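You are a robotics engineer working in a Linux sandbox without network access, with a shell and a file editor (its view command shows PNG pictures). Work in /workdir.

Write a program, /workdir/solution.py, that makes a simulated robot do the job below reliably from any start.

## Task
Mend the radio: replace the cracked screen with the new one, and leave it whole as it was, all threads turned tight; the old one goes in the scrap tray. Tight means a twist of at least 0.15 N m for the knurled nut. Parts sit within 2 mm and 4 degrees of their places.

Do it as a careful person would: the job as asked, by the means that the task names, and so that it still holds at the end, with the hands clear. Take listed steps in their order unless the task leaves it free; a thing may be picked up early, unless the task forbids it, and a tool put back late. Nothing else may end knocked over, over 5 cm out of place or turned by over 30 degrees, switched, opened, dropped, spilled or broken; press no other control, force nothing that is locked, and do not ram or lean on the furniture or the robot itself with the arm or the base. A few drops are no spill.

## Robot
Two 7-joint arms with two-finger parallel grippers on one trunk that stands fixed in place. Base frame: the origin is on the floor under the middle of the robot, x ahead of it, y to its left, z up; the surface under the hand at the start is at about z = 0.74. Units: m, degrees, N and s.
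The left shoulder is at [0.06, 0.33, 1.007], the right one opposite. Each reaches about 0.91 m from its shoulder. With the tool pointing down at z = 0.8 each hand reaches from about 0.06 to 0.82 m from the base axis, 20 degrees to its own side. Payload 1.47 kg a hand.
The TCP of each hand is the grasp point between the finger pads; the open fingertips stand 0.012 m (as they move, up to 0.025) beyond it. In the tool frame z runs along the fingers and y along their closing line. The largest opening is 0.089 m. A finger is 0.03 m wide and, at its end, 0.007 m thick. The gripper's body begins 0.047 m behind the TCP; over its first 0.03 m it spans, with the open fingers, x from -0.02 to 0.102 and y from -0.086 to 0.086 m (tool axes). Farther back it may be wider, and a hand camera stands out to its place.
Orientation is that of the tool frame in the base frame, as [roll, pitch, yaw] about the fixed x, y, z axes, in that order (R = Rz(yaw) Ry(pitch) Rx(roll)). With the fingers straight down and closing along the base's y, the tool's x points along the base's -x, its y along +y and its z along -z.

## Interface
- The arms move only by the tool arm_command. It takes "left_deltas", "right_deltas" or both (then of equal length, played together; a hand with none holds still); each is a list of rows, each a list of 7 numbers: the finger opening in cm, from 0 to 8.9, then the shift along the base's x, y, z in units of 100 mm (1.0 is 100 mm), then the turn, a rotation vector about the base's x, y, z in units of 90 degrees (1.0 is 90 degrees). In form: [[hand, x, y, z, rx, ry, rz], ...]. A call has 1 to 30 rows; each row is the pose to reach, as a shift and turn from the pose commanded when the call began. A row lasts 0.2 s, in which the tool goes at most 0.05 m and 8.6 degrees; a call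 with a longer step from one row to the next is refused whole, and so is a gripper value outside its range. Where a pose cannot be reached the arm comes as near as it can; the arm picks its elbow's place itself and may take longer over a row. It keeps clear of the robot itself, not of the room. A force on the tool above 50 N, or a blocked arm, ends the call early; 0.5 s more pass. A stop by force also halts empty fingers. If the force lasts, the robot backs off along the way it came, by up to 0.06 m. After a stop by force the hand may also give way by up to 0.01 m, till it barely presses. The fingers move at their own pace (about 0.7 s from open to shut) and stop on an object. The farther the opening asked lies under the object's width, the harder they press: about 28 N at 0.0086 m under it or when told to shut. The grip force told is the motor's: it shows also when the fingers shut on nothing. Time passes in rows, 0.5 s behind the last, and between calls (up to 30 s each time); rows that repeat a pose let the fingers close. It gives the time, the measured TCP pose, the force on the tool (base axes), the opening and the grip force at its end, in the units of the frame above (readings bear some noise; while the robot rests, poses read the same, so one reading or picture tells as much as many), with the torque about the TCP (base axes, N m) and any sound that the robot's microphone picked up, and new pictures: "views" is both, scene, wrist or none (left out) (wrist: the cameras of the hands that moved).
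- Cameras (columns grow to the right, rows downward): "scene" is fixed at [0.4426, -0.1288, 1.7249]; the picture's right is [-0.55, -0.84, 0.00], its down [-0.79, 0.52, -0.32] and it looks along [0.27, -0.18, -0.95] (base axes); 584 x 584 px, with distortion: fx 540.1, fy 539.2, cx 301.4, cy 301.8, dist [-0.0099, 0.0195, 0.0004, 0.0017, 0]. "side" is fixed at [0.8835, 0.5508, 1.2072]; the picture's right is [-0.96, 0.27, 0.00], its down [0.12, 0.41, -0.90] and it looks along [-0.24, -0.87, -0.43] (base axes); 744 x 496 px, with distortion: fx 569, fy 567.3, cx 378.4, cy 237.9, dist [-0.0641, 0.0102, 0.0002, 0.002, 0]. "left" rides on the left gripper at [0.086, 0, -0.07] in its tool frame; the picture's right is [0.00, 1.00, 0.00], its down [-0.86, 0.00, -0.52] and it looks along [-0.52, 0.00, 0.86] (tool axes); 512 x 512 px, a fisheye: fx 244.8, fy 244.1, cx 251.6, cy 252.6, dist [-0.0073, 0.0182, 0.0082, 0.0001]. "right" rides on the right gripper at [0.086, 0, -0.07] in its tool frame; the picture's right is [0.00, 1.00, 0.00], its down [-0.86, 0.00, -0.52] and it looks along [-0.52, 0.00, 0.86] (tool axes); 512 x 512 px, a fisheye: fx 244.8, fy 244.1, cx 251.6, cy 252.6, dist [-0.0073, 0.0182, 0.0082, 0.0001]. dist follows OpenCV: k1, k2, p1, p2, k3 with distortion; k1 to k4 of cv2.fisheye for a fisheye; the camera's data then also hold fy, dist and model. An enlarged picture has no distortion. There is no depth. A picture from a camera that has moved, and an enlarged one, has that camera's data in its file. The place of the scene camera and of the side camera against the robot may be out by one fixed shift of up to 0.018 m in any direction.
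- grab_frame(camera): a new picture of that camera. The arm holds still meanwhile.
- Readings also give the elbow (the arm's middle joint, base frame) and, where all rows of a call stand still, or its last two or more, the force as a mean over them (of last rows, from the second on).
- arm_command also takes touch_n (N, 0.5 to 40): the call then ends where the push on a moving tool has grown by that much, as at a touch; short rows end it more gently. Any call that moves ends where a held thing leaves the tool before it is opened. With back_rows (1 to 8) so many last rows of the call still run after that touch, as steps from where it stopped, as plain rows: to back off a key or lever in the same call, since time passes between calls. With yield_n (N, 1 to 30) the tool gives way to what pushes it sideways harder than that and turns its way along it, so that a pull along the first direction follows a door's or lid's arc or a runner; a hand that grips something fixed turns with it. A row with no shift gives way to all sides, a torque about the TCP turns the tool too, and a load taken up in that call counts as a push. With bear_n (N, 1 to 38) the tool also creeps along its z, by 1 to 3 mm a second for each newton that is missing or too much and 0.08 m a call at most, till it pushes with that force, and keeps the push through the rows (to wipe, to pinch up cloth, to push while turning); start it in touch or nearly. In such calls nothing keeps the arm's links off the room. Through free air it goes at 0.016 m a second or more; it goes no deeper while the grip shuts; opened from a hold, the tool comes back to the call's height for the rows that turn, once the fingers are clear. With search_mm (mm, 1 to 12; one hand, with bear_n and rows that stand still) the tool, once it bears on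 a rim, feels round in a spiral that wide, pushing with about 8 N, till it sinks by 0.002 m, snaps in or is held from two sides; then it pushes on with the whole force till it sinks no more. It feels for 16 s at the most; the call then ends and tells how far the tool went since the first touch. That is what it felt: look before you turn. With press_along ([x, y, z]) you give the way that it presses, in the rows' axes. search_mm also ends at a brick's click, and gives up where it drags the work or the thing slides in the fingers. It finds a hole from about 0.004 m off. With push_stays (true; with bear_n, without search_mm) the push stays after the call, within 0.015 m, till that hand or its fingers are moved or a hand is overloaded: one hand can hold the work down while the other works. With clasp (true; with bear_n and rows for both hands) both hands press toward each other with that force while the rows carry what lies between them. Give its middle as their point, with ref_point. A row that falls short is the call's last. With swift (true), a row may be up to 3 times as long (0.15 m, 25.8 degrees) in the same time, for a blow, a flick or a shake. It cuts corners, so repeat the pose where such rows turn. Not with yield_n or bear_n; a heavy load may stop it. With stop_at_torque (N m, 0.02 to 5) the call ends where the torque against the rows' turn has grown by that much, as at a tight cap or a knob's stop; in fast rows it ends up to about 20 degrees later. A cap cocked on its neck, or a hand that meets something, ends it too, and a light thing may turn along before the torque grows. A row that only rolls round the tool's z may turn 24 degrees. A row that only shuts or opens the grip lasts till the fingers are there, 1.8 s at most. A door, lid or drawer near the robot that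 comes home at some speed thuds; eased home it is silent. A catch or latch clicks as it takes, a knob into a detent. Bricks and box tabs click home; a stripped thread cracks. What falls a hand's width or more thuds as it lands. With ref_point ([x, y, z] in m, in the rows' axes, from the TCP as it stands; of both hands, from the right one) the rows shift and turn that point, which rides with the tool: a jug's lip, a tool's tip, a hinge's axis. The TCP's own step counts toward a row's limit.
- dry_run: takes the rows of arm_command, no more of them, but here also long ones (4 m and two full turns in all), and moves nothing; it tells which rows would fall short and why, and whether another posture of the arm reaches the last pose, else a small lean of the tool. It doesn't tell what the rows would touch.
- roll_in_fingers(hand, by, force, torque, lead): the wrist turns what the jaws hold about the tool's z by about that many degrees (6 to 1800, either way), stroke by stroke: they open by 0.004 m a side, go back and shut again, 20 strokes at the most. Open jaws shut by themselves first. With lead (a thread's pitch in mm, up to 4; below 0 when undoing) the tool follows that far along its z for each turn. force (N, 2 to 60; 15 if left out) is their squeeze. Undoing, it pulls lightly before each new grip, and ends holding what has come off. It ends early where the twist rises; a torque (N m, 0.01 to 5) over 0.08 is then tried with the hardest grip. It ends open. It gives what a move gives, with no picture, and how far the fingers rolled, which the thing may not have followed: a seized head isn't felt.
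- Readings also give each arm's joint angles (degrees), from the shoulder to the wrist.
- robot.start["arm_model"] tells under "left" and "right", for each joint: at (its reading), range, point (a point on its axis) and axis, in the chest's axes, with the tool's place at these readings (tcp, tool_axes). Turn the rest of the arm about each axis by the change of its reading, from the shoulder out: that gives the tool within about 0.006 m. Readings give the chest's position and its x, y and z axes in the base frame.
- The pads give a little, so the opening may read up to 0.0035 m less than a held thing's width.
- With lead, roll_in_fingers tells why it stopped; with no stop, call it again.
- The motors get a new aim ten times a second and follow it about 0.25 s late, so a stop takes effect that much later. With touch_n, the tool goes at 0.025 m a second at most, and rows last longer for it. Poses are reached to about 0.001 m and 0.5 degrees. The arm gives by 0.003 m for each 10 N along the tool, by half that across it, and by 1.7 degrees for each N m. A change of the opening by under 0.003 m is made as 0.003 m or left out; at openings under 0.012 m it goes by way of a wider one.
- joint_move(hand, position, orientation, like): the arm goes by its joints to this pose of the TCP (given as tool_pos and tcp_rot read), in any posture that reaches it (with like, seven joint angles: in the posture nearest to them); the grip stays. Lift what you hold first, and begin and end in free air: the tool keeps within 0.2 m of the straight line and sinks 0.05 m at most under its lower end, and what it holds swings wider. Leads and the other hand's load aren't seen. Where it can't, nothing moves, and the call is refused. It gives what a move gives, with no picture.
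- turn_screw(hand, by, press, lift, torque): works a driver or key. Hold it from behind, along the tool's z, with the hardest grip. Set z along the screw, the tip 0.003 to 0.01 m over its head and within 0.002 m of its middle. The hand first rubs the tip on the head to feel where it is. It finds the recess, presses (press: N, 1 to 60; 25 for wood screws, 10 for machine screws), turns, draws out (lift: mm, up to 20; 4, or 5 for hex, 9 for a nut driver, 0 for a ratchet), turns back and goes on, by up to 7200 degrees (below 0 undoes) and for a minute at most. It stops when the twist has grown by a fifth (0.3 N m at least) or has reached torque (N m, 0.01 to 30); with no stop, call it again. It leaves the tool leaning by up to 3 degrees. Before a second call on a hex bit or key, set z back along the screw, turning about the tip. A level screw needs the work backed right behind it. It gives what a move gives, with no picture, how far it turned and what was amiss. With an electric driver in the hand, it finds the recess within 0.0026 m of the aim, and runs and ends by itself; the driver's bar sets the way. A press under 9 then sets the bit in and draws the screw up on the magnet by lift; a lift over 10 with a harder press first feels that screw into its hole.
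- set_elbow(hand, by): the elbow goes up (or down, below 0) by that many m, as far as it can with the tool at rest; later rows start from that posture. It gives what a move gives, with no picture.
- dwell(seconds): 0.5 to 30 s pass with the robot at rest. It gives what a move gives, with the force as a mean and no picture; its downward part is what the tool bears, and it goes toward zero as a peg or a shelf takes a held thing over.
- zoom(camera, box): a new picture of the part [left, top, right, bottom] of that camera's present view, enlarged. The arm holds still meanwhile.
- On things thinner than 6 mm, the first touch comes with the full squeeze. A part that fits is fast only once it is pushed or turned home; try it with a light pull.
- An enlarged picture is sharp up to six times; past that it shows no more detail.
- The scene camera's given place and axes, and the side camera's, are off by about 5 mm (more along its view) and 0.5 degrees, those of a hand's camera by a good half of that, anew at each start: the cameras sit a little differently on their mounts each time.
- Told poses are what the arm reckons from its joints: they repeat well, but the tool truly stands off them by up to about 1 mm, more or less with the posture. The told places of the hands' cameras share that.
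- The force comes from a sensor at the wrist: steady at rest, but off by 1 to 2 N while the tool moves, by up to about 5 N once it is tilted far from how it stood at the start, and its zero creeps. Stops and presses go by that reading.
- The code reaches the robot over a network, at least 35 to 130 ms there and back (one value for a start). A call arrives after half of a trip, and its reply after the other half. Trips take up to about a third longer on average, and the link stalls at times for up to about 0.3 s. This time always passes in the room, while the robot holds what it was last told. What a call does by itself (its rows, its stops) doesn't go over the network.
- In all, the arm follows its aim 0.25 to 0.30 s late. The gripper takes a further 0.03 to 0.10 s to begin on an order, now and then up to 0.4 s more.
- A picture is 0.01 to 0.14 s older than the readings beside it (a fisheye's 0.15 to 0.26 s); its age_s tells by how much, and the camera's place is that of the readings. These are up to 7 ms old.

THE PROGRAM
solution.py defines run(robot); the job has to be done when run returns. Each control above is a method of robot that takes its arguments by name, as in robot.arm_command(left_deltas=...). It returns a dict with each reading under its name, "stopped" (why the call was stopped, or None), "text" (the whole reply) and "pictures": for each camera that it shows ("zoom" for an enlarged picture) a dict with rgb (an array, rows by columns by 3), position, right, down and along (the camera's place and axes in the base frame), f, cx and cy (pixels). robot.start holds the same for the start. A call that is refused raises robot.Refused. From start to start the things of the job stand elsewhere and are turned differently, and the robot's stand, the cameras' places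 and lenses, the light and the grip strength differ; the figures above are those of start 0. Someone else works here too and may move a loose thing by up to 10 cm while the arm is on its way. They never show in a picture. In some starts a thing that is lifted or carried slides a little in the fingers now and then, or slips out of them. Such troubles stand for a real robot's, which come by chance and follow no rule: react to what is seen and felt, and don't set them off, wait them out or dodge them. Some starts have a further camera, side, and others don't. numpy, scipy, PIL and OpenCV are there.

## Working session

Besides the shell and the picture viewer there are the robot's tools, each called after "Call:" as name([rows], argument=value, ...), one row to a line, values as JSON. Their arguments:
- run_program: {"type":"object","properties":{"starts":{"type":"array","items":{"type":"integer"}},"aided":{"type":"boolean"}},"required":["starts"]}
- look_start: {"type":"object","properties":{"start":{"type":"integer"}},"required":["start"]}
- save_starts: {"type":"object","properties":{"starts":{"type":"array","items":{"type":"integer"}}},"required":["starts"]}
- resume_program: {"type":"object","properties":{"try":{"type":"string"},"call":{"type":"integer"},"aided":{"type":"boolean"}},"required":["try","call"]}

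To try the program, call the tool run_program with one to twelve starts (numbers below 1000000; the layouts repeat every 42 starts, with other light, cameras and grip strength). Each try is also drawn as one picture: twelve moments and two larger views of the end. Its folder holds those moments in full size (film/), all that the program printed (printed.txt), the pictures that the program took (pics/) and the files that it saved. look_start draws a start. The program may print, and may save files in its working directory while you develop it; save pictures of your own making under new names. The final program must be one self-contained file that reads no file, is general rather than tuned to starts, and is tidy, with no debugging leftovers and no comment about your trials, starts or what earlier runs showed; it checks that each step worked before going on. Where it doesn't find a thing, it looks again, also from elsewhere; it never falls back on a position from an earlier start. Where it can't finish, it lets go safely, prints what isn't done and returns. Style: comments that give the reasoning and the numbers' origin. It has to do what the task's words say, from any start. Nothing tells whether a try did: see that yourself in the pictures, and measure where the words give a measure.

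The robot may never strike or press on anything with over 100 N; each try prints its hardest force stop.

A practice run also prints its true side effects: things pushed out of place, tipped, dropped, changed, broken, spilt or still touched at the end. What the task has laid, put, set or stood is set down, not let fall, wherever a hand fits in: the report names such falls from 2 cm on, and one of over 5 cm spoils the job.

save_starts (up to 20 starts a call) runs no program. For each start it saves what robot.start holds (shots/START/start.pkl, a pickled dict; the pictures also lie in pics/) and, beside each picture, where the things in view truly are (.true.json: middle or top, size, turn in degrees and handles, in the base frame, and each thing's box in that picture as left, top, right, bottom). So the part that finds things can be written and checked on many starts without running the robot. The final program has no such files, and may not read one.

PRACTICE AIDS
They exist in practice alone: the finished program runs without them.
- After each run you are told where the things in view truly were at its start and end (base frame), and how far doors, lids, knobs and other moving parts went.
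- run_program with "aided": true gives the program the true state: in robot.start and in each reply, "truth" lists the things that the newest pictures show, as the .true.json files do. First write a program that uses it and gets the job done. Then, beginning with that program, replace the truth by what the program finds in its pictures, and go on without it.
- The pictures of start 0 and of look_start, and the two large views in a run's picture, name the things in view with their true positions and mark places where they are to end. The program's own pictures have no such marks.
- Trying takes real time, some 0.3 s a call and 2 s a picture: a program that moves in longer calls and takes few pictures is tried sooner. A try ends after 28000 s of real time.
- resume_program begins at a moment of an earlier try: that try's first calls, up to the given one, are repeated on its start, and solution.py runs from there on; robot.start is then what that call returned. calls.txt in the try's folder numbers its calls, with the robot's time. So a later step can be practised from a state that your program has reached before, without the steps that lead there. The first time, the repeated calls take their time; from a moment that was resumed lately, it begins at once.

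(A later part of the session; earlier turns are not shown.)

View /workdir/v/m.png

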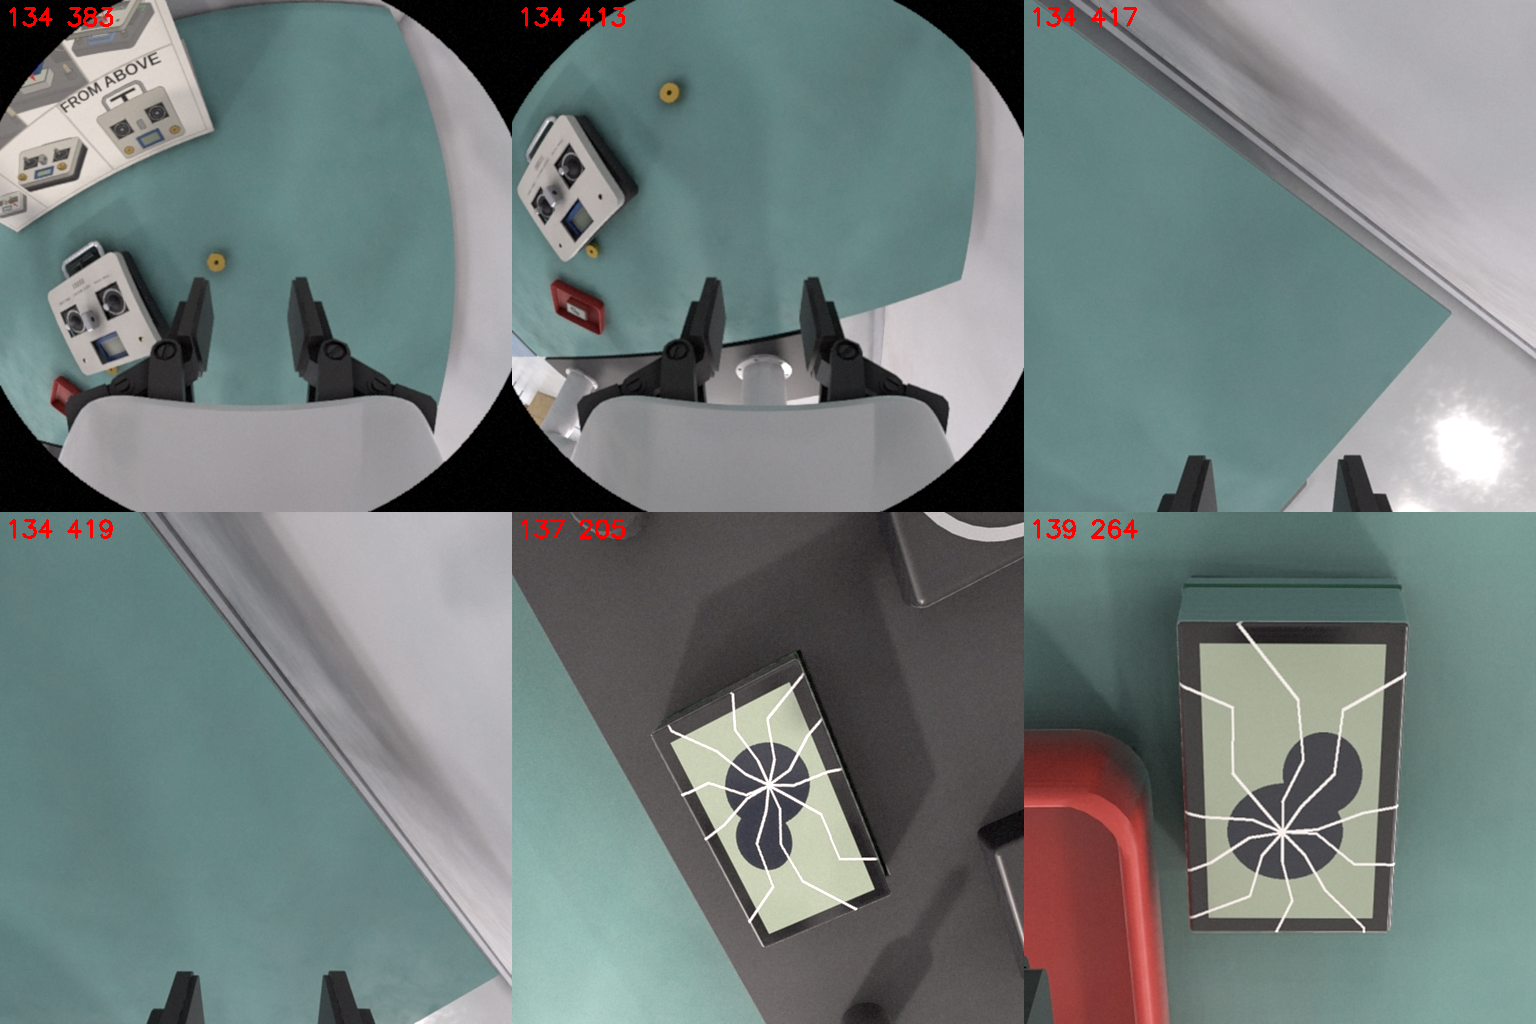

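```bash
cd /workdir && cat src/a_vision.py
```

```text
"""Mends the radio: takes it apart, scraps the cracked screen, fits the new one and screws it together again.

The order is that of the instruction sheet on the table, backward and then forward: two knurled nuts, face plate,
screen frame, screen. Things are found by their colour in wide pictures and then measured by fitting their edges in
enlarged pictures of the hand's camera. A part and its seat are measured by the same camera from the same place, so
that most errors of the arm and of the camera cancel. The right hand does the work; the left one only carries what
lies beyond the right one's reach.

Lengths are in metres and angles in degrees, unless a comment says otherwise.
"""
from contextlib import suppress
from functools import partial
from itertools import product

import cv2
import numpy as np
from numpy.linalg import inv, norm
from scipy.optimize import least_squares
from scipy.spatial.transform import Rotation

MM = 0.001
TABLE = 0.74  # the table's height, from the robot's description
UP = np.array([0.0, 0.0, 1.0])
STILL = np.zeros(3)


# ---------------------------------------------------------------- poses (4 x 4 matrices)

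def pose(x=0.0, y=0.0, z=0.0, yaw=0.0, pitch=0.0, roll=0.0):
    T = np.eye(4)
    T[:3, :3] = Rotation.from_euler('xyz', [roll, pitch, yaw], degrees=True).as_matrix()
    T[:3, 3] = x, y, z
    return T


def nudge(v):
    """The pose of a shift (m) and a rotation vector (rad)."""
    T = np.eye(4)
    T[:3, :3] = Rotation.from_rotvec(v[3:]).as_matrix()
    T[:3, 3] = v[:3]
    return T


def apply(T, points):
    return np.asarray(points) @ T[:3, :3].T + T[:3, 3]


def moved(T, shift, turn=STILL):
    """T shifted, and turned about its own origin by a rotation vector, both in base axes."""
    T = T.copy()
    T[:3, 3] += shift
    T[:3, :3] = Rotation.from_rotvec(turn, degrees=True).as_matrix() @ T[:3, :3]
    return T


def yaw_of(T):
    return np.degrees(np.arctan2(T[1, 0], T[0, 0]))


def level(T, z):
    """T laid level at the height z."""
    return pose(*T[:2, 3], z, yaw_of(T))


def wrap(degrees):
    return (degrees + 180) % 360 - 180


def rotvec(A, B):
    """The turn from pose A to pose B, in base axes."""
    return Rotation.from_matrix(B[:3, :3] @ A[:3, :3].T).as_rotvec(degrees=True)


def distance(A, B):
    return norm(A[:3, 3] - B[:3, 3])


def angle(A, B):
    return norm(rotvec(A, B))


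def lean(A, B):
    """The angle between the z axes of two poses."""
    return np.degrees(np.arccos(min(A[:3, 2] @ B[:3, 2], 1)))


# ---------------------------------------------------------------- what the things look like

# The paints, as log(R / G), log(B / G) and log(G) less those of the teal mat in the same picture: the light and the
# camera's colour cast drop out of that difference. 'board' is the green circuit board.
COLOURS = {'mat': (0, 0, 0), 'pale': (0.33, -0.04, 0.1), 'dark': (0.36, 0.03, -1.1), 'blue': (-0.1, 0.7, -0.5),
           'brass': (0.58, -0.75, -0.1), 'red': (1.5, 0, -1.05), 'board': (-0.3, -0.5, -0.4)}

# Mixes of R, G and B that are higher on each paint than on whatever lies next to it.
WHITE, BLACK = np.array([1.0, 0, 0]), np.array([0, -0.5, -0.5])
BLUE, BRASS, RED = np.array([0, -1.0, 1]), np.array([1.0, 0, -1]), np.array([1.0, -1, 0])
EITHER = np.array([0, 1.0, 0])  # for an edge that may be bright on either side


class Loop:
    """An edge of a thing: a level rounded rectangle (all in mm) with the paint `mix` inside, or outside of a hole.

    `others` are (inset, height) of further edges of the same wall; the one that stands out most makes the outline.
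    Of a `bare` loop only the side that faces away from the camera is used, as the near side shows too little."""

    def __init__(self, size, radius, z, mix, at=(0, 0), others=(), bare=False, hole=False):
        half = np.array(size) / 2 - radius
        points, normals = [], []
        for quarter, signs in enumerate([(1, 1), (-1, 1), (-1, -1), (1, -1)]):
            centre = at + half * signs
            count = int(radius * np.pi / 2)  # a point for each mm of a corner, and for each 1.5 mm of a side
            for turn in (quarter + (np.arange(count) + 0.5) / max(count, 1)) * np.pi / 2:
                normals.append(np.array([np.cos(turn), np.sin(turn)]))
                points.append(centre + radius * normals[-1])
            normal = np.round([np.cos((quarter + 1) * np.pi / 2), np.sin((quarter + 1) * np.pi / 2)])
            along, length = np.array([-normal[1], normal[0]]), 2 * half[quarter % 2]
            for s in np.linspace(1, length - 1, int(length / 1.5)):
                normals.append(normal)
                points.append(centre + radius * normal + s * along)
        self.points = np.c_[points, np.full(len(points), z)] * MM
        self.normals = np.c_[normals, np.zeros(len(points))]
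        self.levels = np.array([self.points] + [self.points - self.normals * inset * MM + UP * (height - z) * MM
                                                for inset, height in others])
        self.mix, self.bare, self.hole = -mix if hole else mix, bare, hole

    def outline(self, eye):
        """The points that stand out against the background as seen from `eye`, and which of them are of use."""
        ray, sign = self.levels - eye, -1 if self.hole else 1
        outermost = (sign * (ray * self.normals).sum(-1) / abs(ray[..., 2])).argmax(0)
        facing = sign * (ray[0] * self.normals).sum(-1) < 0
        return self.levels[outermost, np.arange(len(outermost))], ~(facing & self.bare)


def ring(diameter, z, mix, **more):
    return Loop((diameter, diameter), diameter / 2, z, mix, **more)


def wheel(head, diameter, boss, boss_diameter, mix):
    """The outline of a nut that stands on its rim, with its boss toward x. Its edges are upright circles."""
    loop = Loop((head, diameter), 0, diameter / 2, mix, at=(-boss / 2, 0))
    x, y, z = loop.points.T
    on_boss = (loop.normals[:, 0] > 0) & (abs(y) < boss_diameter / 2 * MM)
    x[on_boss] += boss * MM
    radius = np.where(on_boss, boss_diameter, diameter) / 2 * MM
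    loop.levels = np.array([np.c_[x, y * share, z + side * np.sqrt(radius ** 2 - (y * share) ** 2)]
                            for share in (0.999, 0.95, 0.85) for side in (-1, 1)])
    return loop


class Shape:
    """A thing's looks, with the origin in the middle of its underside.

    It looks the same after a turn by `period` (0: round). Its first `area` loops bound the face that has its colour.
    `posts` are loops that are not looked for, but that stand in the fingers' way."""

    def __init__(self, size, colour, period, area, loops, posts=()):
        self.size, self.colour, self.period = np.array(size) * MM, colour, period
        self.area, self.loops = loops[:area], loops
        self.tops = np.concatenate([loop.points for loop in (*loops, *posts)])
        self.top = loops[0].points[0, 2]
        self.radius = np.hypot(*self.size[:2]) / 2
        self.large = self.radius > 0.05

    def nearest(self, T, reference):
        """Of the poses that look the same as T, the one turned least from the reference."""
        turn = wrap(yaw_of(reference) - yaw_of(T))
        return T @ pose(yaw=round(turn / self.period) * self.period if self.period else turn)


# All sizes are measured on the things themselves. The radio's x runs from its left to its right stick, its y from
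# the screen to the handle.
PLATE = Shape((170, 150, 34), 'pale', 360, 4, [
    Loop((170, 150), 12, 16, WHITE, others=[(0, 0)]),
    Loop((45, 45), 0, 16, WHITE, at=(-46, 14), bare=True, hole=True),  # the windows for the sticks and the screen
    Loop((45, 45), 0, 16, WHITE, at=(46, 14), bare=True, hole=True),
    Loop((61, 41), 0, 16, WHITE, at=(0, -46), bare=True, hole=True)],
    posts=[Loop((14, 22), 0, 34, WHITE, at=(0, 4))])  # the lug to lift it by
BODY = Shape((170, 150, 66), 'dark', 360, 1, [
    Loop((170, 150), 12, 26, BLACK, bare=True),
    ring(38.2, 43.5, WHITE, at=(-46, 14)), ring(34, 43.5, WHITE, at=(-46, 14), hole=True),  # rings round the sticks
    ring(38.2, 43.5, WHITE, at=(46, 14)), ring(34, 43.5, WHITE, at=(46, 14), hole=True)],
    posts=[ring(10, 66, WHITE, at=(-46, 14)), ring(10, 66, WHITE, at=(46, 14)),  # sticks, studs and handle
           ring(6, 52, BRASS, at=(-64, -50)), ring(6, 52, BRASS, at=(64, -50)),
           Loop((90, 40), 10, 18, WHITE, at=(0, 95))])
FRAME = Shape((65, 45, 17.5), 'blue', 180, 2, [
    Loop((65, 45), 2, 12, BLUE, others=[(0, 0), (2.5, 17.5)]),
    Loop((47, 27), 0, 17.5, BLUE, others=[(0, 15)], hole=True)])
SCREEN = Shape((52, 32, 19), 'pale', 180, 1, [
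    Loop((45.9, 25.9), 0, 19, WHITE), Loop((52, 32), 0, 19, EITHER)])  # the window, and its dark but glossy bezel
NUT = Shape((24.5, 24.5, 14), 'brass', 0, 1, [
    ring(23.45, 14, BRASS, others=[(-0.33, 13.4)], bare=True), ring(6.6, 14, BRASS, hole=True)])
TRAY = Shape((130, 100, 25), 'red', 180, 1, [Loop((130, 100), 8, 25, RED, others=[(0, 0)])])

# How a part that has fallen may lie: upside down or on its edge. Quarter turns about y set it upright again.
TUMBLED = {
    FRAME: [Shape((45, 65, 17.5), 'blue', 180, 2, [
                Loop((45, 65), 2, 17.5, BLUE, others=[(0, 5.5), (2.5, 0)]),
                Loop((27, 47), 0, 0, BLUE, others=[(0, 2.5), (-3, 17.5)], hole=True)]),
            Shape((17.5, 65, 45), 'blue', 180, 1, [Loop((17.5, 65), 0, 45, BLUE, others=[(0, 0)])])],
    SCREEN: [Shape((32, 52, 19), 'pale', 180, 1, [Loop((32, 52), 0, 19, WHITE)]),
             Shape((19, 52, 32), 'pale', 180, 1, [Loop((19, 52), 0, 32, WHITE)])],
    NUT: [Shape((24.5, 24.5, 14), 'brass', 0, 1, [
              ring(23.8, 10, BRASS, bare=True), ring(6.6, 14, BRASS, hole=True)]),
          Shape((14, 24.5, 24.5), 'brass', 360, 1, [wheel(10, 24.5, 4, 13, BRASS)])]}


# ---------------------------------------------------------------- pictures

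def grid(centre, half, z, step):
    xs, ys = (c + np.arange(-round(h / step), round(h / step) + 1) * step for c, h in zip(centre, half))
    return np.stack(np.meshgrid(xs, ys, [z], indexing='ij'), -1)[:, :, 0]


class View:
    """A picture with its camera. Boxes in `blockers` (pose, low corner, high corner) hide what lies behind them."""

    def __init__(self, picture, camera=None, mat=None, blockers=()):
        self.picture, self.blockers = picture, blockers
        self.rgb = cv2.GaussianBlur(picture['rgb'].astype(np.float32), (0, 0), 0.7)  # against the grain
        told = np.array([picture[key] for key in ('right', 'down', 'along', 'position')]).T
        self.camera = np.r_[told, [[0, 0, 0, 1]]] if camera is None else camera
        self.mat = self.mat_tone() if mat is None else mat

    def mat_tone(self):
        """The mat's tone: it covers most of the table ahead of the robot, and has far less red than green."""
        points = grid((0.55, -0.05), (0.25, 0.45), TABLE, 5 * MM)
        tones = self.tones(points)[self.shows(points)]
        teal = tones[(tones[:, 0] < -0.2) & (abs(tones[:, 1]) < 0.25)]
        return np.median(teal if len(teal) > 100 else tones, axis=0)

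    def project(self, points):
        """Pixels of points in the base frame, by OpenCV's lens models."""
        camera, picture = self.camera, self.picture
        x, y, z = np.moveaxis((points - camera[:3, 3]) @ camera[:3, :3], -1, 0)
        k = picture.get('dist')
        if picture.get('model') == 'fisheye':
            r = np.maximum(np.hypot(x, y), 1e-9)
            t = np.arctan2(r, z)
            scale = t * np.polyval([k[3], k[2], k[1], k[0], 1], t * t) / r
            a, b = x * scale, y * scale
        else:
            a, b = x / np.maximum(z, 1e-6), y / np.maximum(z, 1e-6)
            if k is not None:
                r2 = np.minimum(a * a + b * b, 2)  # the polynomial would fold far points back into the picture
                scale = np.polyval([k[4], k[1], k[0], 1], r2)
                a, b = (a * scale + 2 * k[2] * a * b + k[3] * (r2 + 2 * a * a),
                        b * scale + 2 * k[3] * a * b + k[2] * (r2 + 2 * b * b))
        return np.stack([picture['cx'] + picture['f'] * a, picture['cy'] + picture.get('fy', picture['f']) * b], -1)

    def shows(self, points):
        """Which points lie in the picture and behind no blocker."""
        pixels = self.project(points)
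        seen = ((pixels > 2) & (pixels < np.array(self.rgb.shape[1::-1]) - 3)).all(-1)
        seen &= (points - self.camera[:3, 3]) @ self.camera[:3, 2] > 0
        for T, low, high in self.blockers:
            eye = apply(inv(T), self.camera[:3, 3])
            ray = apply(inv(T), points) - eye + 1e-12
            a, b = (low - eye) / ray, (high - eye) / ray
            enter, leave = np.minimum(a, b).max(-1), np.maximum(a, b).min(-1)
            seen &= ~((enter < leave) & (leave > 0) & (enter < 1))
        return seen

    def sample(self, pixels):
        pixels = pixels.astype(np.float32)
        return cv2.remap(self.rgb, pixels[..., 0], pixels[..., 1], cv2.INTER_LINEAR)

    def tones(self, points):
        """log(R / G), log(B / G) and log(G) at a grid of points."""
        logs = np.log(self.sample(self.project(points)) + 4)  # the 4 keeps the grain of black places small
        return np.stack([logs[..., 0] - logs[..., 1], logs[..., 2] - logs[..., 1], logs[..., 1]], -1)

    def colours(self, points):
        """The name of the colour at a grid of points, or '' where unseen. Brightness counts less, for the shadows."""
        tones = (self.tones(points) - self.mat)[..., None, :]
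        nearest = (((tones - list(COLOURS.values())) * [1, 1, 0.3]) ** 2).sum(-1).argmin(-1)
        return np.where(self.shows(points), np.array(list(COLOURS))[nearest], '')


def candidates(view, shape, z, centre, half, count):
    """Rough poses (score, pose), best first: where the shape's colour fills its face and not a 4 mm band round it."""
    step = 2 * MM if shape.large or max(half) > 0.2 else MM
    points = grid(centre, np.array(half) + shape.radius, z + shape.top, step)
    colours = view.colours(points)
    found = ((colours == shape.colour) + 0.4 * (colours == '')).astype(np.float32)  # unseen: neither for nor against
    n, band = int((shape.radius + 8 * MM) / step), np.ones((2 * round(4 * MM / step) + 1,) * 2, np.uint8)
    best, best_yaw = np.full(found.shape, -1.0), np.zeros(found.shape)
    for yaw in np.arange(0, shape.period or 1, 3 if shape.large else 6):
        inside, holes = np.zeros((2, 2 * n + 1, 2 * n + 1), np.uint8)
        for loop in shape.area:
            corners = np.round((apply(pose(yaw=yaw), loop.points)[:, 1::-1] / step + n) * 16).astype(np.int32)
            cv2.fillPoly(holes if loop.hole else inside, [corners], 1, shift=4)
        rim = cv2.dilate(inside, band) - inside + holes
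        inside -= holes
        score = cv2.filter2D(found, -1, inside / inside.sum() - rim / rim.sum(), borderType=cv2.BORDER_CONSTANT)
        best_yaw[score > best] = yaw
        best = np.maximum(best, score)
    result = []
    for _ in range(count):
        i, j = np.unravel_index(best.argmax(), best.shape)
        result.append((best[i, j], pose(*points[i, j, :2], z, best_yaw[i, j])))
        best[norm(points - points[i, j], axis=-1) < shape.radius] = -1
    return result


def match_edges(view, shape, T, span):
    """Looks across each visible edge point, `span` either way, for the strongest step of its paint.

    Returns the points in the thing's axes, their normals and found places in the picture, each step's contrast,
    and its distance from where it was expected."""
    eye = apply(inv(T), view.camera[:3, 3])
    points, normals, mixes = [], [], []
    for loop in shape.loops:
        outline, keep = loop.outline(eye)
        keep &= view.shows(apply(T, outline))
        points.append(outline[keep])
        normals.append(loop.normals[keep])
        mixes.append(np.tile(loop.mix, (keep.sum(), 1)))
    points, normals, mixes = map(np.concatenate, (points, normals, mixes))
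    if len(points) < 25:  # under half a nut's outline: too little to tell anything from
        return np.zeros((0, 3)), np.zeros((0, 2)), np.zeros((0, 2)), np.zeros(0), np.zeros(0)
    pixels = view.project(apply(T, points))
    outward = view.project(apply(T, points + normals * MM)) - pixels
    along = view.project(apply(T, points + np.cross(UP, normals) * MM)) - pixels
    across = along[:, ::-1] * [1, -1] / norm(along, axis=1, keepdims=True)
    scale = (across * outward).sum(1)
    across, scale = across * np.sign(scale)[:, None], abs(scale) / MM + 1e-9
    reach = np.clip(span * np.median(scale), 2, 100)

    # A profile in half pixels, averaged along the edge; the step is taken over 2 pixels, which covers the blur.
    steps = np.arange(-np.ceil(reach) - 2, np.ceil(reach) + 2.1, 0.5)
    lines = pixels[:, None] + across[:, None] * steps[:, None]
    rgb = sum(view.sample(lines + along[:, None] * s) for s in (-0.4, 0, 0.4)) / 3
    profile = (rgb * mixes[:, None]).sum(-1)
    fall = (profile[:, :-4] - profile[:, 4:]) / (rgb.mean((1, 2))[:, None] + 10)
    fall = np.where((mixes == EITHER).all(1)[:, None], abs(fall) * (span < 2 * MM), fall)  # from afar, any would do

    # Nearer steps are preferred, and a parabola through the peak places it between the samples.
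    steps, rows = steps[2:-2], np.arange(len(points))
    peak = (fall * np.exp(-0.5 * (steps / reach) ** 2))[:, 1:-1].argmax(1) + 1
    before, top, after = (fall[rows, peak + d] for d in (-1, 0, 1))
    offset = steps[peak] + 0.5 * np.clip(0.5 * (after - before) / np.maximum(2 * top - before - after, 1e-6), -1, 1)
    return points, across, pixels + across * offset[:, None], top, offset / scale


CONTRAST = 0.08  # the least step that counts as an edge, as a share of the brightness: well above the grain
SURE, LIKELY = 0.8, 0.6  # shares of the edges found: shadows and things in front cost a true fit up to a quarter

# How freely a fit may shift (mm) and turn (degrees) a thing along its own axes. Even a thing that lies on the table
# gets some play in height, since the tool stands off its told pose by up to 1 mm.
UNTILTED, ASKEW = (20, 20, 4, 0, 0, 10), (20, 20, 10, 10, 10, 10)
UNITS = np.array([MM] * 3 + [np.pi / 180] * 3)
FINE, NEAR, WIDE = (1.5, 1, 0.6), (4, 2, 1, 0.6), (8, 4, 2, 1, 0.6)  # mm, ever narrower searches for the edges


def fit(view, shape, T, play=UNTILTED, spans=NEAR):
    """Moves the shape onto the edges in the view. Returns the share of its edges that were found, and its pose."""
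    play = np.array(play) * UNITS * [1, 1, 1, 1, 1, shape.period > 0]
    x = np.zeros(6)
    for span in spans:
        points, across, found, contrast, _ = match_edges(view, shape, T @ nudge(x * play), span * MM)

        def misfit(x):
            return ((view.project(apply(T @ nudge(x * play), points)) - found) * across).sum(1)

        slope = np.stack([(misfit(x + 1e-3 * e) - misfit(x)) / 1e-3 for e in np.eye(6)], 1)
        for tolerance in (4 * span, 2 * span, span, span):  # pixels; matches that stay far off lose their weight
            error = misfit(x)
            weight = (contrast > CONTRAST) / (1 + (error / tolerance) ** 2) ** 2 / 4
            x -= np.linalg.solve(slope.T * weight @ slope + np.eye(6), slope.T * weight @ error + x)
    *_, contrast, offset = match_edges(view, shape, T @ nudge(x * play), MM)
    found = (contrast > CONTRAST) & (abs(offset) < 0.6 * MM)
    return found.mean() if len(found) else 0.0, T @ nudge(x * play)


def best_of(fits):
    return max(fits, key=lambda found: found[0], default=(0.0, None))


def refit(view, shape, T):
    """The best fit near T. A wide search alone may be drawn to a stronger edge nearby."""
    return best_of(fit(view, shape, T, UNTILTED, spans) for spans in (FINE, NEAR, WIDE))


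def recognise(view, shape, guess, half):
    """The best level fit of the shape within `half` of the guess."""
    best = refit(view, shape, guess)
    if best[0] < SURE:
        roughs = [T @ pose(yaw=flip) for _, T in candidates(view, shape, guess[2, 3], guess[:2, 3], (half, half), 2)
                  for flip in ((0, 180) if shape.period == 360 else (0,))]
        best = best_of([best, *(refit(view, shape, T) for T in roughs)])
    return best[0], shape.nearest(best[1], guess)


def fit_askew(view, shape, T, doubt):
    """A fit for a part that may have slid down or tilted. A tilt under `doubt` has to fit clearly better to count."""
    plain = best_of([refit(view, shape, T),
                     *(fit(view, shape, moved(T, -slide * MM * UP), UNTILTED, FINE) for slide in (2, 4, 6, 8))])
    tilted = best_of(fit(view, shape, plain[1], ASKEW, spans) for spans in (FINE, NEAR))
    best = tilted if tilted[0] > plain[0] + (0.1 if lean(T, tilted[1]) < doubt else -0.02) else plain
    if best[0] < SURE:  # a fit finds its way from some 10 degrees off, so steeper tilts need their own beginnings
        top = pose(z=shape.top)
        steep = best_of(fit(view, shape, P @ top @ pose(pitch=pitch, roll=roll) @ inv(top), ASKEW, WIDE)
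                        for P, pitch, roll in product((T, plain[1]), (0, -18, 18), (0, -18, 18)))
        best = steep if steep[0] > best[0] + 0.1 else best
    return best


def cracked(view, T):
    """Whether the screen at T shows the blots of the cracked one, which cover a third of its window.

    They are bluer than the mat, by 0.05 to 0.25 in log(B / G); a sound window is greener, by 0.04 to 0.12."""
    tones = view.tones(apply(T, grid((0, 0), (20 * MM, 10 * MM), SCREEN.top, MM))) - view.mat
    darkest = tones[tones[..., 2] <= np.percentile(tones[..., 2], 15)]
    return np.median(darkest[:, 1]) > 0


def camera_seat(sightings, z):
    """How the camera truly sits on the hand, from (told camera, seen pose) of one level thing at the height z.

    The thing must come out at the same place however the hand is rolled. Returns the camera's correction in its own
    axes, and the worst misfit in units of what a sighting is good for (0.25 mm, 0.12 degrees)."""
    play = np.array([3, 3, 3, 0.4, 0.4, 0.4]) * UNITS  # the mount's tolerance, from the robot's description
    first = sightings[0][1]

    def misfit(x):
        true = pose(first[0, 3] + x[6] * MM, first[1, 3] + x[7] * MM, z, yaw_of(first) + x[8])
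        seen = [camera @ nudge(x[:6] * play) @ inv(camera) @ T for camera, T in sightings]
        errors = [np.r_[(T - true)[:3, 3] / (0.25 * MM), rotvec(true, T) / 0.12] for T in seen]
        return np.concatenate([x[:6], *errors])

    result = least_squares(misfit, np.zeros(9))
    return nudge(result.x[:6] * play), abs(result.fun).max()
```

```bash
cd /workdir && cat src/b_arm.py && cat build.sh dev/drop.py dev/ed.py
```

```text
# ---------------------------------------------------------------- one arm

class Trouble(Exception):
    """A step went wrong; a fresh look and another try may mend it."""


# From the robot's description: the camera in the tool's axes, and how far the fingertips stand beyond the TCP at
# the openings used here.
CAMERA = pose(0.086, 0, -0.07, 90, 0, -31.2)
TIP = 0.024
CLEAR = TABLE + BODY.size[2] + 0.01  # fingertips and parts travel 1 cm over the sticks, the highest things about
ROOM = 17 * MM  # the fingers open by that much more than a thing's width: enough for a rough pose, and yet slim
HIGH = 0.97  # the TCP's height for wide pictures and for swinging the elbow round


def hand(x, y, z, yaw, tilt=0.0):
    """The tool pointing down, camera toward `yaw`, with the fingertips swung that way by `tilt`."""
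    return pose(x, y, z, yaw, -tilt, 180)


def hand_boxes(tool, opening):
    """Boxes (pose, low corner, high corner) round the gripper's body, and round each finger's pad and linkage."""
    gap = opening / 2 - MM
    boxes = [(tool, np.array([-0.04, -0.086, -0.15]), np.array([0.04, 0.086, -0.047]))]
    for T in (tool, tool @ pose(yaw=180)):
        boxes += [(T, np.array([-0.017, gap, -0.03]), np.array([0.017, gap + 0.015, 0.026])),
                  (T, np.array([-0.02, gap, -0.07]), np.array([0.02, gap + 0.041, -0.008]))]
    return boxes


class Arm:
    """An arm with its camera. `aim` is the commanded pose; a held `part` lies at `held` in the tool's axes."""

    def __init__(self, robot, readings, side):
        self.robot, self.readings, self.side = robot, readings, side
        self.sense = 1 if side == 'left' else -1  # the arms are mirror images
        self.shoulder = pose(0.06, 0.33 * self.sense, 1.007)
        self.aim, self.opening = self.tool, min(self.read('grip_width'), 0.089)
        self.part = self.held = self.width = self.idle_force = self.idle_twist = None
        self.mount = np.eye(4)
        self.first_view = View(robot.start['pictures'][side], self.camera, None, hand_boxes(self.tool, self.opening))

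    def read(self, name):
        return self.readings[f'{self.side}_{name}']

    @property
    def tool(self):
        return pose(*self.read('tool_pos'), *self.read('tcp_rot')[::-1])

    @property
    def camera(self):
        return self.tool @ CAMERA @ self.mount

    @property
    def wrist(self):
        """The last joint, which goes to 175 degrees either way. At 0 the camera points away from the shoulder."""
        return self.read('joint angles')[6]

    # ------------------------------------------------------------ where it can go

    def outward(self, T):
        """The direction from the shoulder to T."""
        x, y = (T - self.shoulder)[:2, 3]
        return np.degrees(np.arctan2(y, x))

    def reaches(self, T):
        """Whether the tool gets to T with the elbow and the last joint short of their ends, and not across the chest.

        By the arm's model the wrist's middle lies 0.247 m behind the TCP and 0.076 m off the tool's axis, and at
        most 0.65 m from the shoulder."""
        arm = self.shoulder[:3, 3] - apply(T, [0, 0, -0.247])
        axial = arm @ T[:3, 2]
        stretch = np.hypot(axial, np.sqrt(max(arm @ arm - axial ** 2, 0)) - 0.076)
        return stretch < 0.635 and abs(wrap(yaw_of(T) - self.outward(T))) < 150 and self.sense * T[1, 3] > -0.25

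    def above(self, T, held=None):
        """T, raised if need be till the fingertips (4 mm lower when tilted) and the held part pass over the radio."""
        held = self.held if held is None else held
        lowest = T[2, 3] - TIP - 4 * MM
        if held is not None:
            lowest = min(lowest, (T @ held)[2, 3])
        return moved(T, UP * max(CLEAR - lowest, 0))

    def serves(self, grasp, T):
        """Whether it can pick up or set down a part at T with this grasp."""
        return self.reaches(T @ grasp) and self.reaches(self.above(T @ grasp, inv(grasp)))

    def vantage(self, T):
        """A pose that looks toward T from high up and short of the instruction sheet, which leans behind the things."""
        away, outward = norm((T - self.shoulder)[:2, 3]), self.outward(T)
        out = min(away, 0.55)
        x, y, _ = apply(self.shoulder @ pose(yaw=outward), [out, 0, 0])
        return hand(x, y, HIGH, outward, np.degrees(np.arctan2(away - out, HIGH - TABLE)))

    def viewpoint(self, shape, T):
        """A near pose that shows the shape whole and clear of the fingers, tilted only as the reach asks, or None."""
        back, height = (0.015, 0.14) if shape.large else (0.04, 0.09)
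        for tilt in range(0, 61, 5):
            P = hand(*T[:2, 3], T[2, 3] + shape.top, self.outward(T), tilt) @ pose(-back, 0, -height)
            P = P @ pose(z=(P - self.above(P))[2, 3] / np.cos(np.radians(tilt)))
            if self.reaches(P):
                return P
        return None

    # ------------------------------------------------------------ moving

    def note(self, reply):
        """Takes in a reply. The pads give by 3.5 mm at most, so fingers that are shut further hold nothing."""
        self.readings.update(reply)
        stopped = reply['stopped'] or ''
        if self.part and ('left the tool' in stopped or self.read('grip_width') < self.width - 4 * MM):
            part, self.part = self.part, None
            part.pose, part.lost, self.held, self.aim = self.tool @ self.held, True, None, self.tool
            raise Trouble(f'the {part.name} slipped out of the fingers')
        return stopped

    def send(self, steps, **options):
        """Plays (shift, turn) steps from the commanded pose and keeps track of it. Returns why it stopped early."""
        rows = [np.r_[100 * self.opening, 10 * shift, turn / 90].tolist() for shift, turn in steps]
        stopped = self.note(self.robot.arm_command(**{f'{self.side}_deltas': rows}, **options))
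        shift, turn = steps[-1]
        if "row's line" in stopped and shift.any():  # after a touch the aim stays on the line, as far as the tool got
            self.aim = moved(self.aim, shift * ((self.tool - self.aim)[:3, 3] @ shift) / (shift @ shift))
        elif stopped or 'bear_n' in options:
            self.aim = self.tool
        else:
            self.aim = moved(self.aim, shift, turn)
        return stopped

    def move(self, T, step=0.04, rest=0, spin=0.0, **options):
        """Goes straight to T, turning by `spin` about the vertical on the way, and rests there for some rows.

        A row may turn by 8.6 degrees, and 22 rows of 8 keep a call's rotation vectors under half a turn."""
        start = self.aim
        shift, turn = (T - start)[:3, 3], rotvec(start, moved(T, STILL, -spin * UP))
        count = int(max(norm(shift) / step, (abs(spin) + norm(turn)) / 8)) + 1
        shares = np.r_[np.arange(1, count + 1) / count, np.ones(rest)]
        path = [moved(moved(start, shift * s, turn * s), STILL, spin * s * UP) for s in shares]
        for first in range(0, len(path), 22):
            steps = [((P - self.aim)[:3, 3], rotvec(self.aim, P)) for P in path[first:first + 22]]
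            stopped = self.send(steps, **options)
            if stopped:
                return stopped
        return ''

    def rise(self, height, **options):
        return self.move(moved(self.aim, UP * height), **options)

    def travel(self, T):
        """Goes to T, spinning whichever way round the last joint allows. Returns whether it got there."""
        spin = wrap(yaw_of(T) - yaw_of(self.aim))
        wrist = self.wrist + self.sense * (spin - self.outward(T) + self.outward(self.aim))
        if abs(wrist) > 180:
            spin -= self.sense * np.sign(wrist) * 360
        if self.move(T, step=0.025 if self.part else 0.04, rest=3, spin=spin):
            raise Trouble(f'the {self.side} arm met something on its way')
        # Poses are reached to about 1 mm and 0.5 degrees. Such a miss is mostly scatter, so only a third of it is
        # taken into the aim; a larger one means that the arm fell short.
        there = distance(T, self.tool) < 2 * MM and angle(T, self.tool) < 1.5
        self.aim = moved(T, 0.3 * (self.tool - T)[:3, 3], 0.3 * rotvec(T, self.tool)) if there else self.tool
        return there

    def twisted(self):
        """Near the shoulder the upper arm stands upright, and the arm may leave there with its elbow swung aside."""
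        _, leaning, rolled, *_ = self.read('joint angles')
        return abs(leaning) > 30 and abs(rolled) > 80

    def untwist(self):
        """Brings the elbow back on top by a move of the joints, high over the table since the tool may sag in it."""
        position = [0.5, 0.3 * self.sense, HIGH]
        self.travel(hand(*position, 0))
        with suppress(self.robot.Refused):  # then the arm goes on as it is
            self.note(self.robot.joint_move(hand=self.side, position=position, orientation=[180, 0, 0],
                                            like=[0, 0, 0, 115, 0, 65, 0]))
        self.aim = self.tool

    def go(self, T):
        """Gets clear of the things on the table, travels to T and settles there."""
        clear = self.above(self.aim)
        if clear[2, 3] > self.aim[2, 3] + 3 * MM:
            self.move(clear, step=0.015)
        at_leisure = not self.part and distance(self.aim, T) > 0.05 and T[2, 3] <= HIGH
        if (self.travel(T) or self.travel(T)) and not (at_leisure and self.twisted()):
            return
        self.untwist()
        if not (self.travel(T) or self.travel(T)):
            raise Trouble(f'the {self.side} arm did not get where it was sent')

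    def lower(self, T, force, step):
        """Goes down to T. Returns False if it meets something: twice at one height, as the moving sensor is noisy."""
        height = np.inf
        while self.move(T, step=step, touch_n=force):
            if self.tool[2, 3] > height - 1.5 * MM:
                return False
            height = self.tool[2, 3]
        return True

    def feel_down(self, T, start, force):
        """Lowers a held part briskly till `start` over T, then gently till it touches or is 8 mm under T."""
        if self.lower(moved(T, start * UP), 4, 5 * MM):
            self.lower(moved(T, -8 * MM * UP), force, 2 * MM)

    def roll(self, degrees, per_row=23.9, **options):
        """Turns about the tool's axis, anticlockwise as seen from above; such a row may turn by 24 degrees."""
        count, axis = int(abs(degrees) / per_row) + 1, -self.aim[:3, 2]
        return self.send([(STILL, axis * degrees * (i + 1) / count) for i in range(count)], **options)

    def wind(self, wrist):
        """Rolls till the last joint is at about this angle; the other joints take on some 8 % of a roll."""
        self.roll(self.sense * (wrist - self.wrist) / 0.92)

    # ------------------------------------------------------------ the fingers

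    def set_fingers(self, opening):
        self.opening = opening
        self.send([(STILL, STILL)])

    def open_for(self, width):
        """Has the fingers open, with the next move, for something that wide."""
        self.width, self.opening = width, width + ROOM

    def open(self):
        self.set_fingers(self.width + ROOM)

    def shut_on(self, part):
        """Shuts the fingers, noting the sensor's zero first, since it creeps."""
        self.idle_force, self.idle_twist = self.read('ft_force')[2], self.read('moment')[2]
        self.set_fingers(0.0)
        if abs(self.read('grip_width') - self.width) > 3.5 * MM:
            self.open()
            raise Trouble(f'the fingers did not shut on the {part.name}')

    def hold(self, part):
        """Lifts the part that the fingers are shut on, slowly, so that it comes off its studs or out of its well."""
        self.part, self.held, part.fitted = part, inv(self.tool) @ part.pose, False
        self.move(self.above(self.aim), step=8 * MM)

    def let_go(self):
        part, self.part = self.part, None
        part.pose, self.held = self.tool @ self.held, None
        self.open()

    def tug(self):
        """Pulls on a nut, by 3 mm and by 3 more. Returns whether it is fast: a free one weighs under 0.5 N."""
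        start = self.aim
        for _ in range(2):
            self.rise(3 * MM, rest=2)
            if self.read('ft_force')[2] < self.idle_force - 1.7:
                self.move(start)
                return True
        return False

    # ------------------------------------------------------------ the camera

    def view(self, shape=None, T=None, margin=15 * MM, past_part=True):
        """A picture from the hand's camera, enlarged round the shape at T if one is given."""
        blockers, first = hand_boxes(self.tool, self.read('grip_width')), self.first_view
        if self.part and past_part:
            size = self.part.shape.size * [0.5, 0.5, 1] + 2 * MM
            blockers.append((self.tool @ self.held, size * [-1, -1, 0], size))
        if shape is None:
            picture = self.robot.grab_frame(camera=self.side)['pictures'][self.side]
        else:
            # The box keeps off the fisheye's rim, and is at least a sixth of its 512 pixels: more is no sharper.
            rim = np.concatenate([loop.levels + loop.normals * margin for loop in shape.loops], None).reshape(-1, 3)
            pixels = np.clip(View(first.picture, self.camera, first.mat).project(apply(T, rim)), 50, 462)
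            middle, half = (pixels.max(0) + pixels.min(0)) / 2, max(np.ptp(pixels, axis=0).max() / 2, 43)
            box = np.clip(np.r_[middle - half, middle + half], 0, 512).astype(int).tolist()
            picture = self.robot.zoom(camera=self.side, box=box)['pictures']['zoom']
        return View(picture, self.camera, first.mat, blockers)
#!/bin/bash
# usage: build.sh [dev] [extra file]
cd /workdir
cat src/a_vision.py src/b_arm.py src/c_job.py > src/all.py
if [ "$1" = dev ]; then cat src/all.py dev/hook.py $2 > solution.py; else cp src/all.py solution.py; fi
python -c "import solution" && wc -l solution.py

# ======== forced drops (development only)
_D = dict(rng=None, left=4, carry=False)
def _drop(arm, how):
    _D['left'] -= 1
    print('DROP', arm.part.name, how, '#%d' % _S['n'], _show(arm.tool @ arm.held))
    opening = arm.opening
    arm.set_fingers(arm.width + 0.012)
    arm.set_fingers(0.0)
_hold = Arm.hold
def _h(self, part):
    if _D['rng'] is None:
        _D['rng'] = np.random.default_rng(int(self.robot.start['pictures']['scene']['rgb'].sum()))
    r = _D['rng'].random()
    _D['carry'] = False
    if _D['left'] and r < 0.25:
        self.part, self.held, part.fitted = part, inv(self.tool) @ part.pose, False
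        self.rise(min(_D['rng'].uniform(0.01, 0.045), (self.above(self.aim) - self.aim)[2, 3]), step=8 * MM)
        _drop(self, 'lifting')
    _hold(self, part)
    _D['carry'] = _D['left'] and r > 0.85
Arm.hold = _h
_travel = Arm.travel
def _t(self, T):
    if self.part and _D['carry'] and distance(self.aim, T) > 0.04:
        _D['carry'] = False
        self.move(moved(self.aim, (T - self.aim)[:3, 3] * _D['rng'].uniform(0, 1)), step=0.025)
        _drop(self, 'carrying')
    return _travel(self, T)
Arm.travel = _t
_note = Arm.note
def _n(self, reply):
    if 'truth' in reply: _S['truth'] = reply['truth']
    return _note(self, reply)
Arm.note = _n
def edit(f,*pairs):
    f='/workdir/src/'+f; s=open(f).read()
    for a,b in zip(pairs[::2],pairs[1::2]):
        assert s.count(a)==1,(s.count(a),a)
        s=s.replace(a,b)
    open(f,'w').write(s)
def between(f,a,b,new):
    f='/workdir/src/'+f; s=open(f).read(); assert s.count(a)==1,(s.count(a),a); i=s.index(a); j=s.index(b,i) if b else len(s)
    open(f,'w').write(s[:i]+new+s[j:])
```

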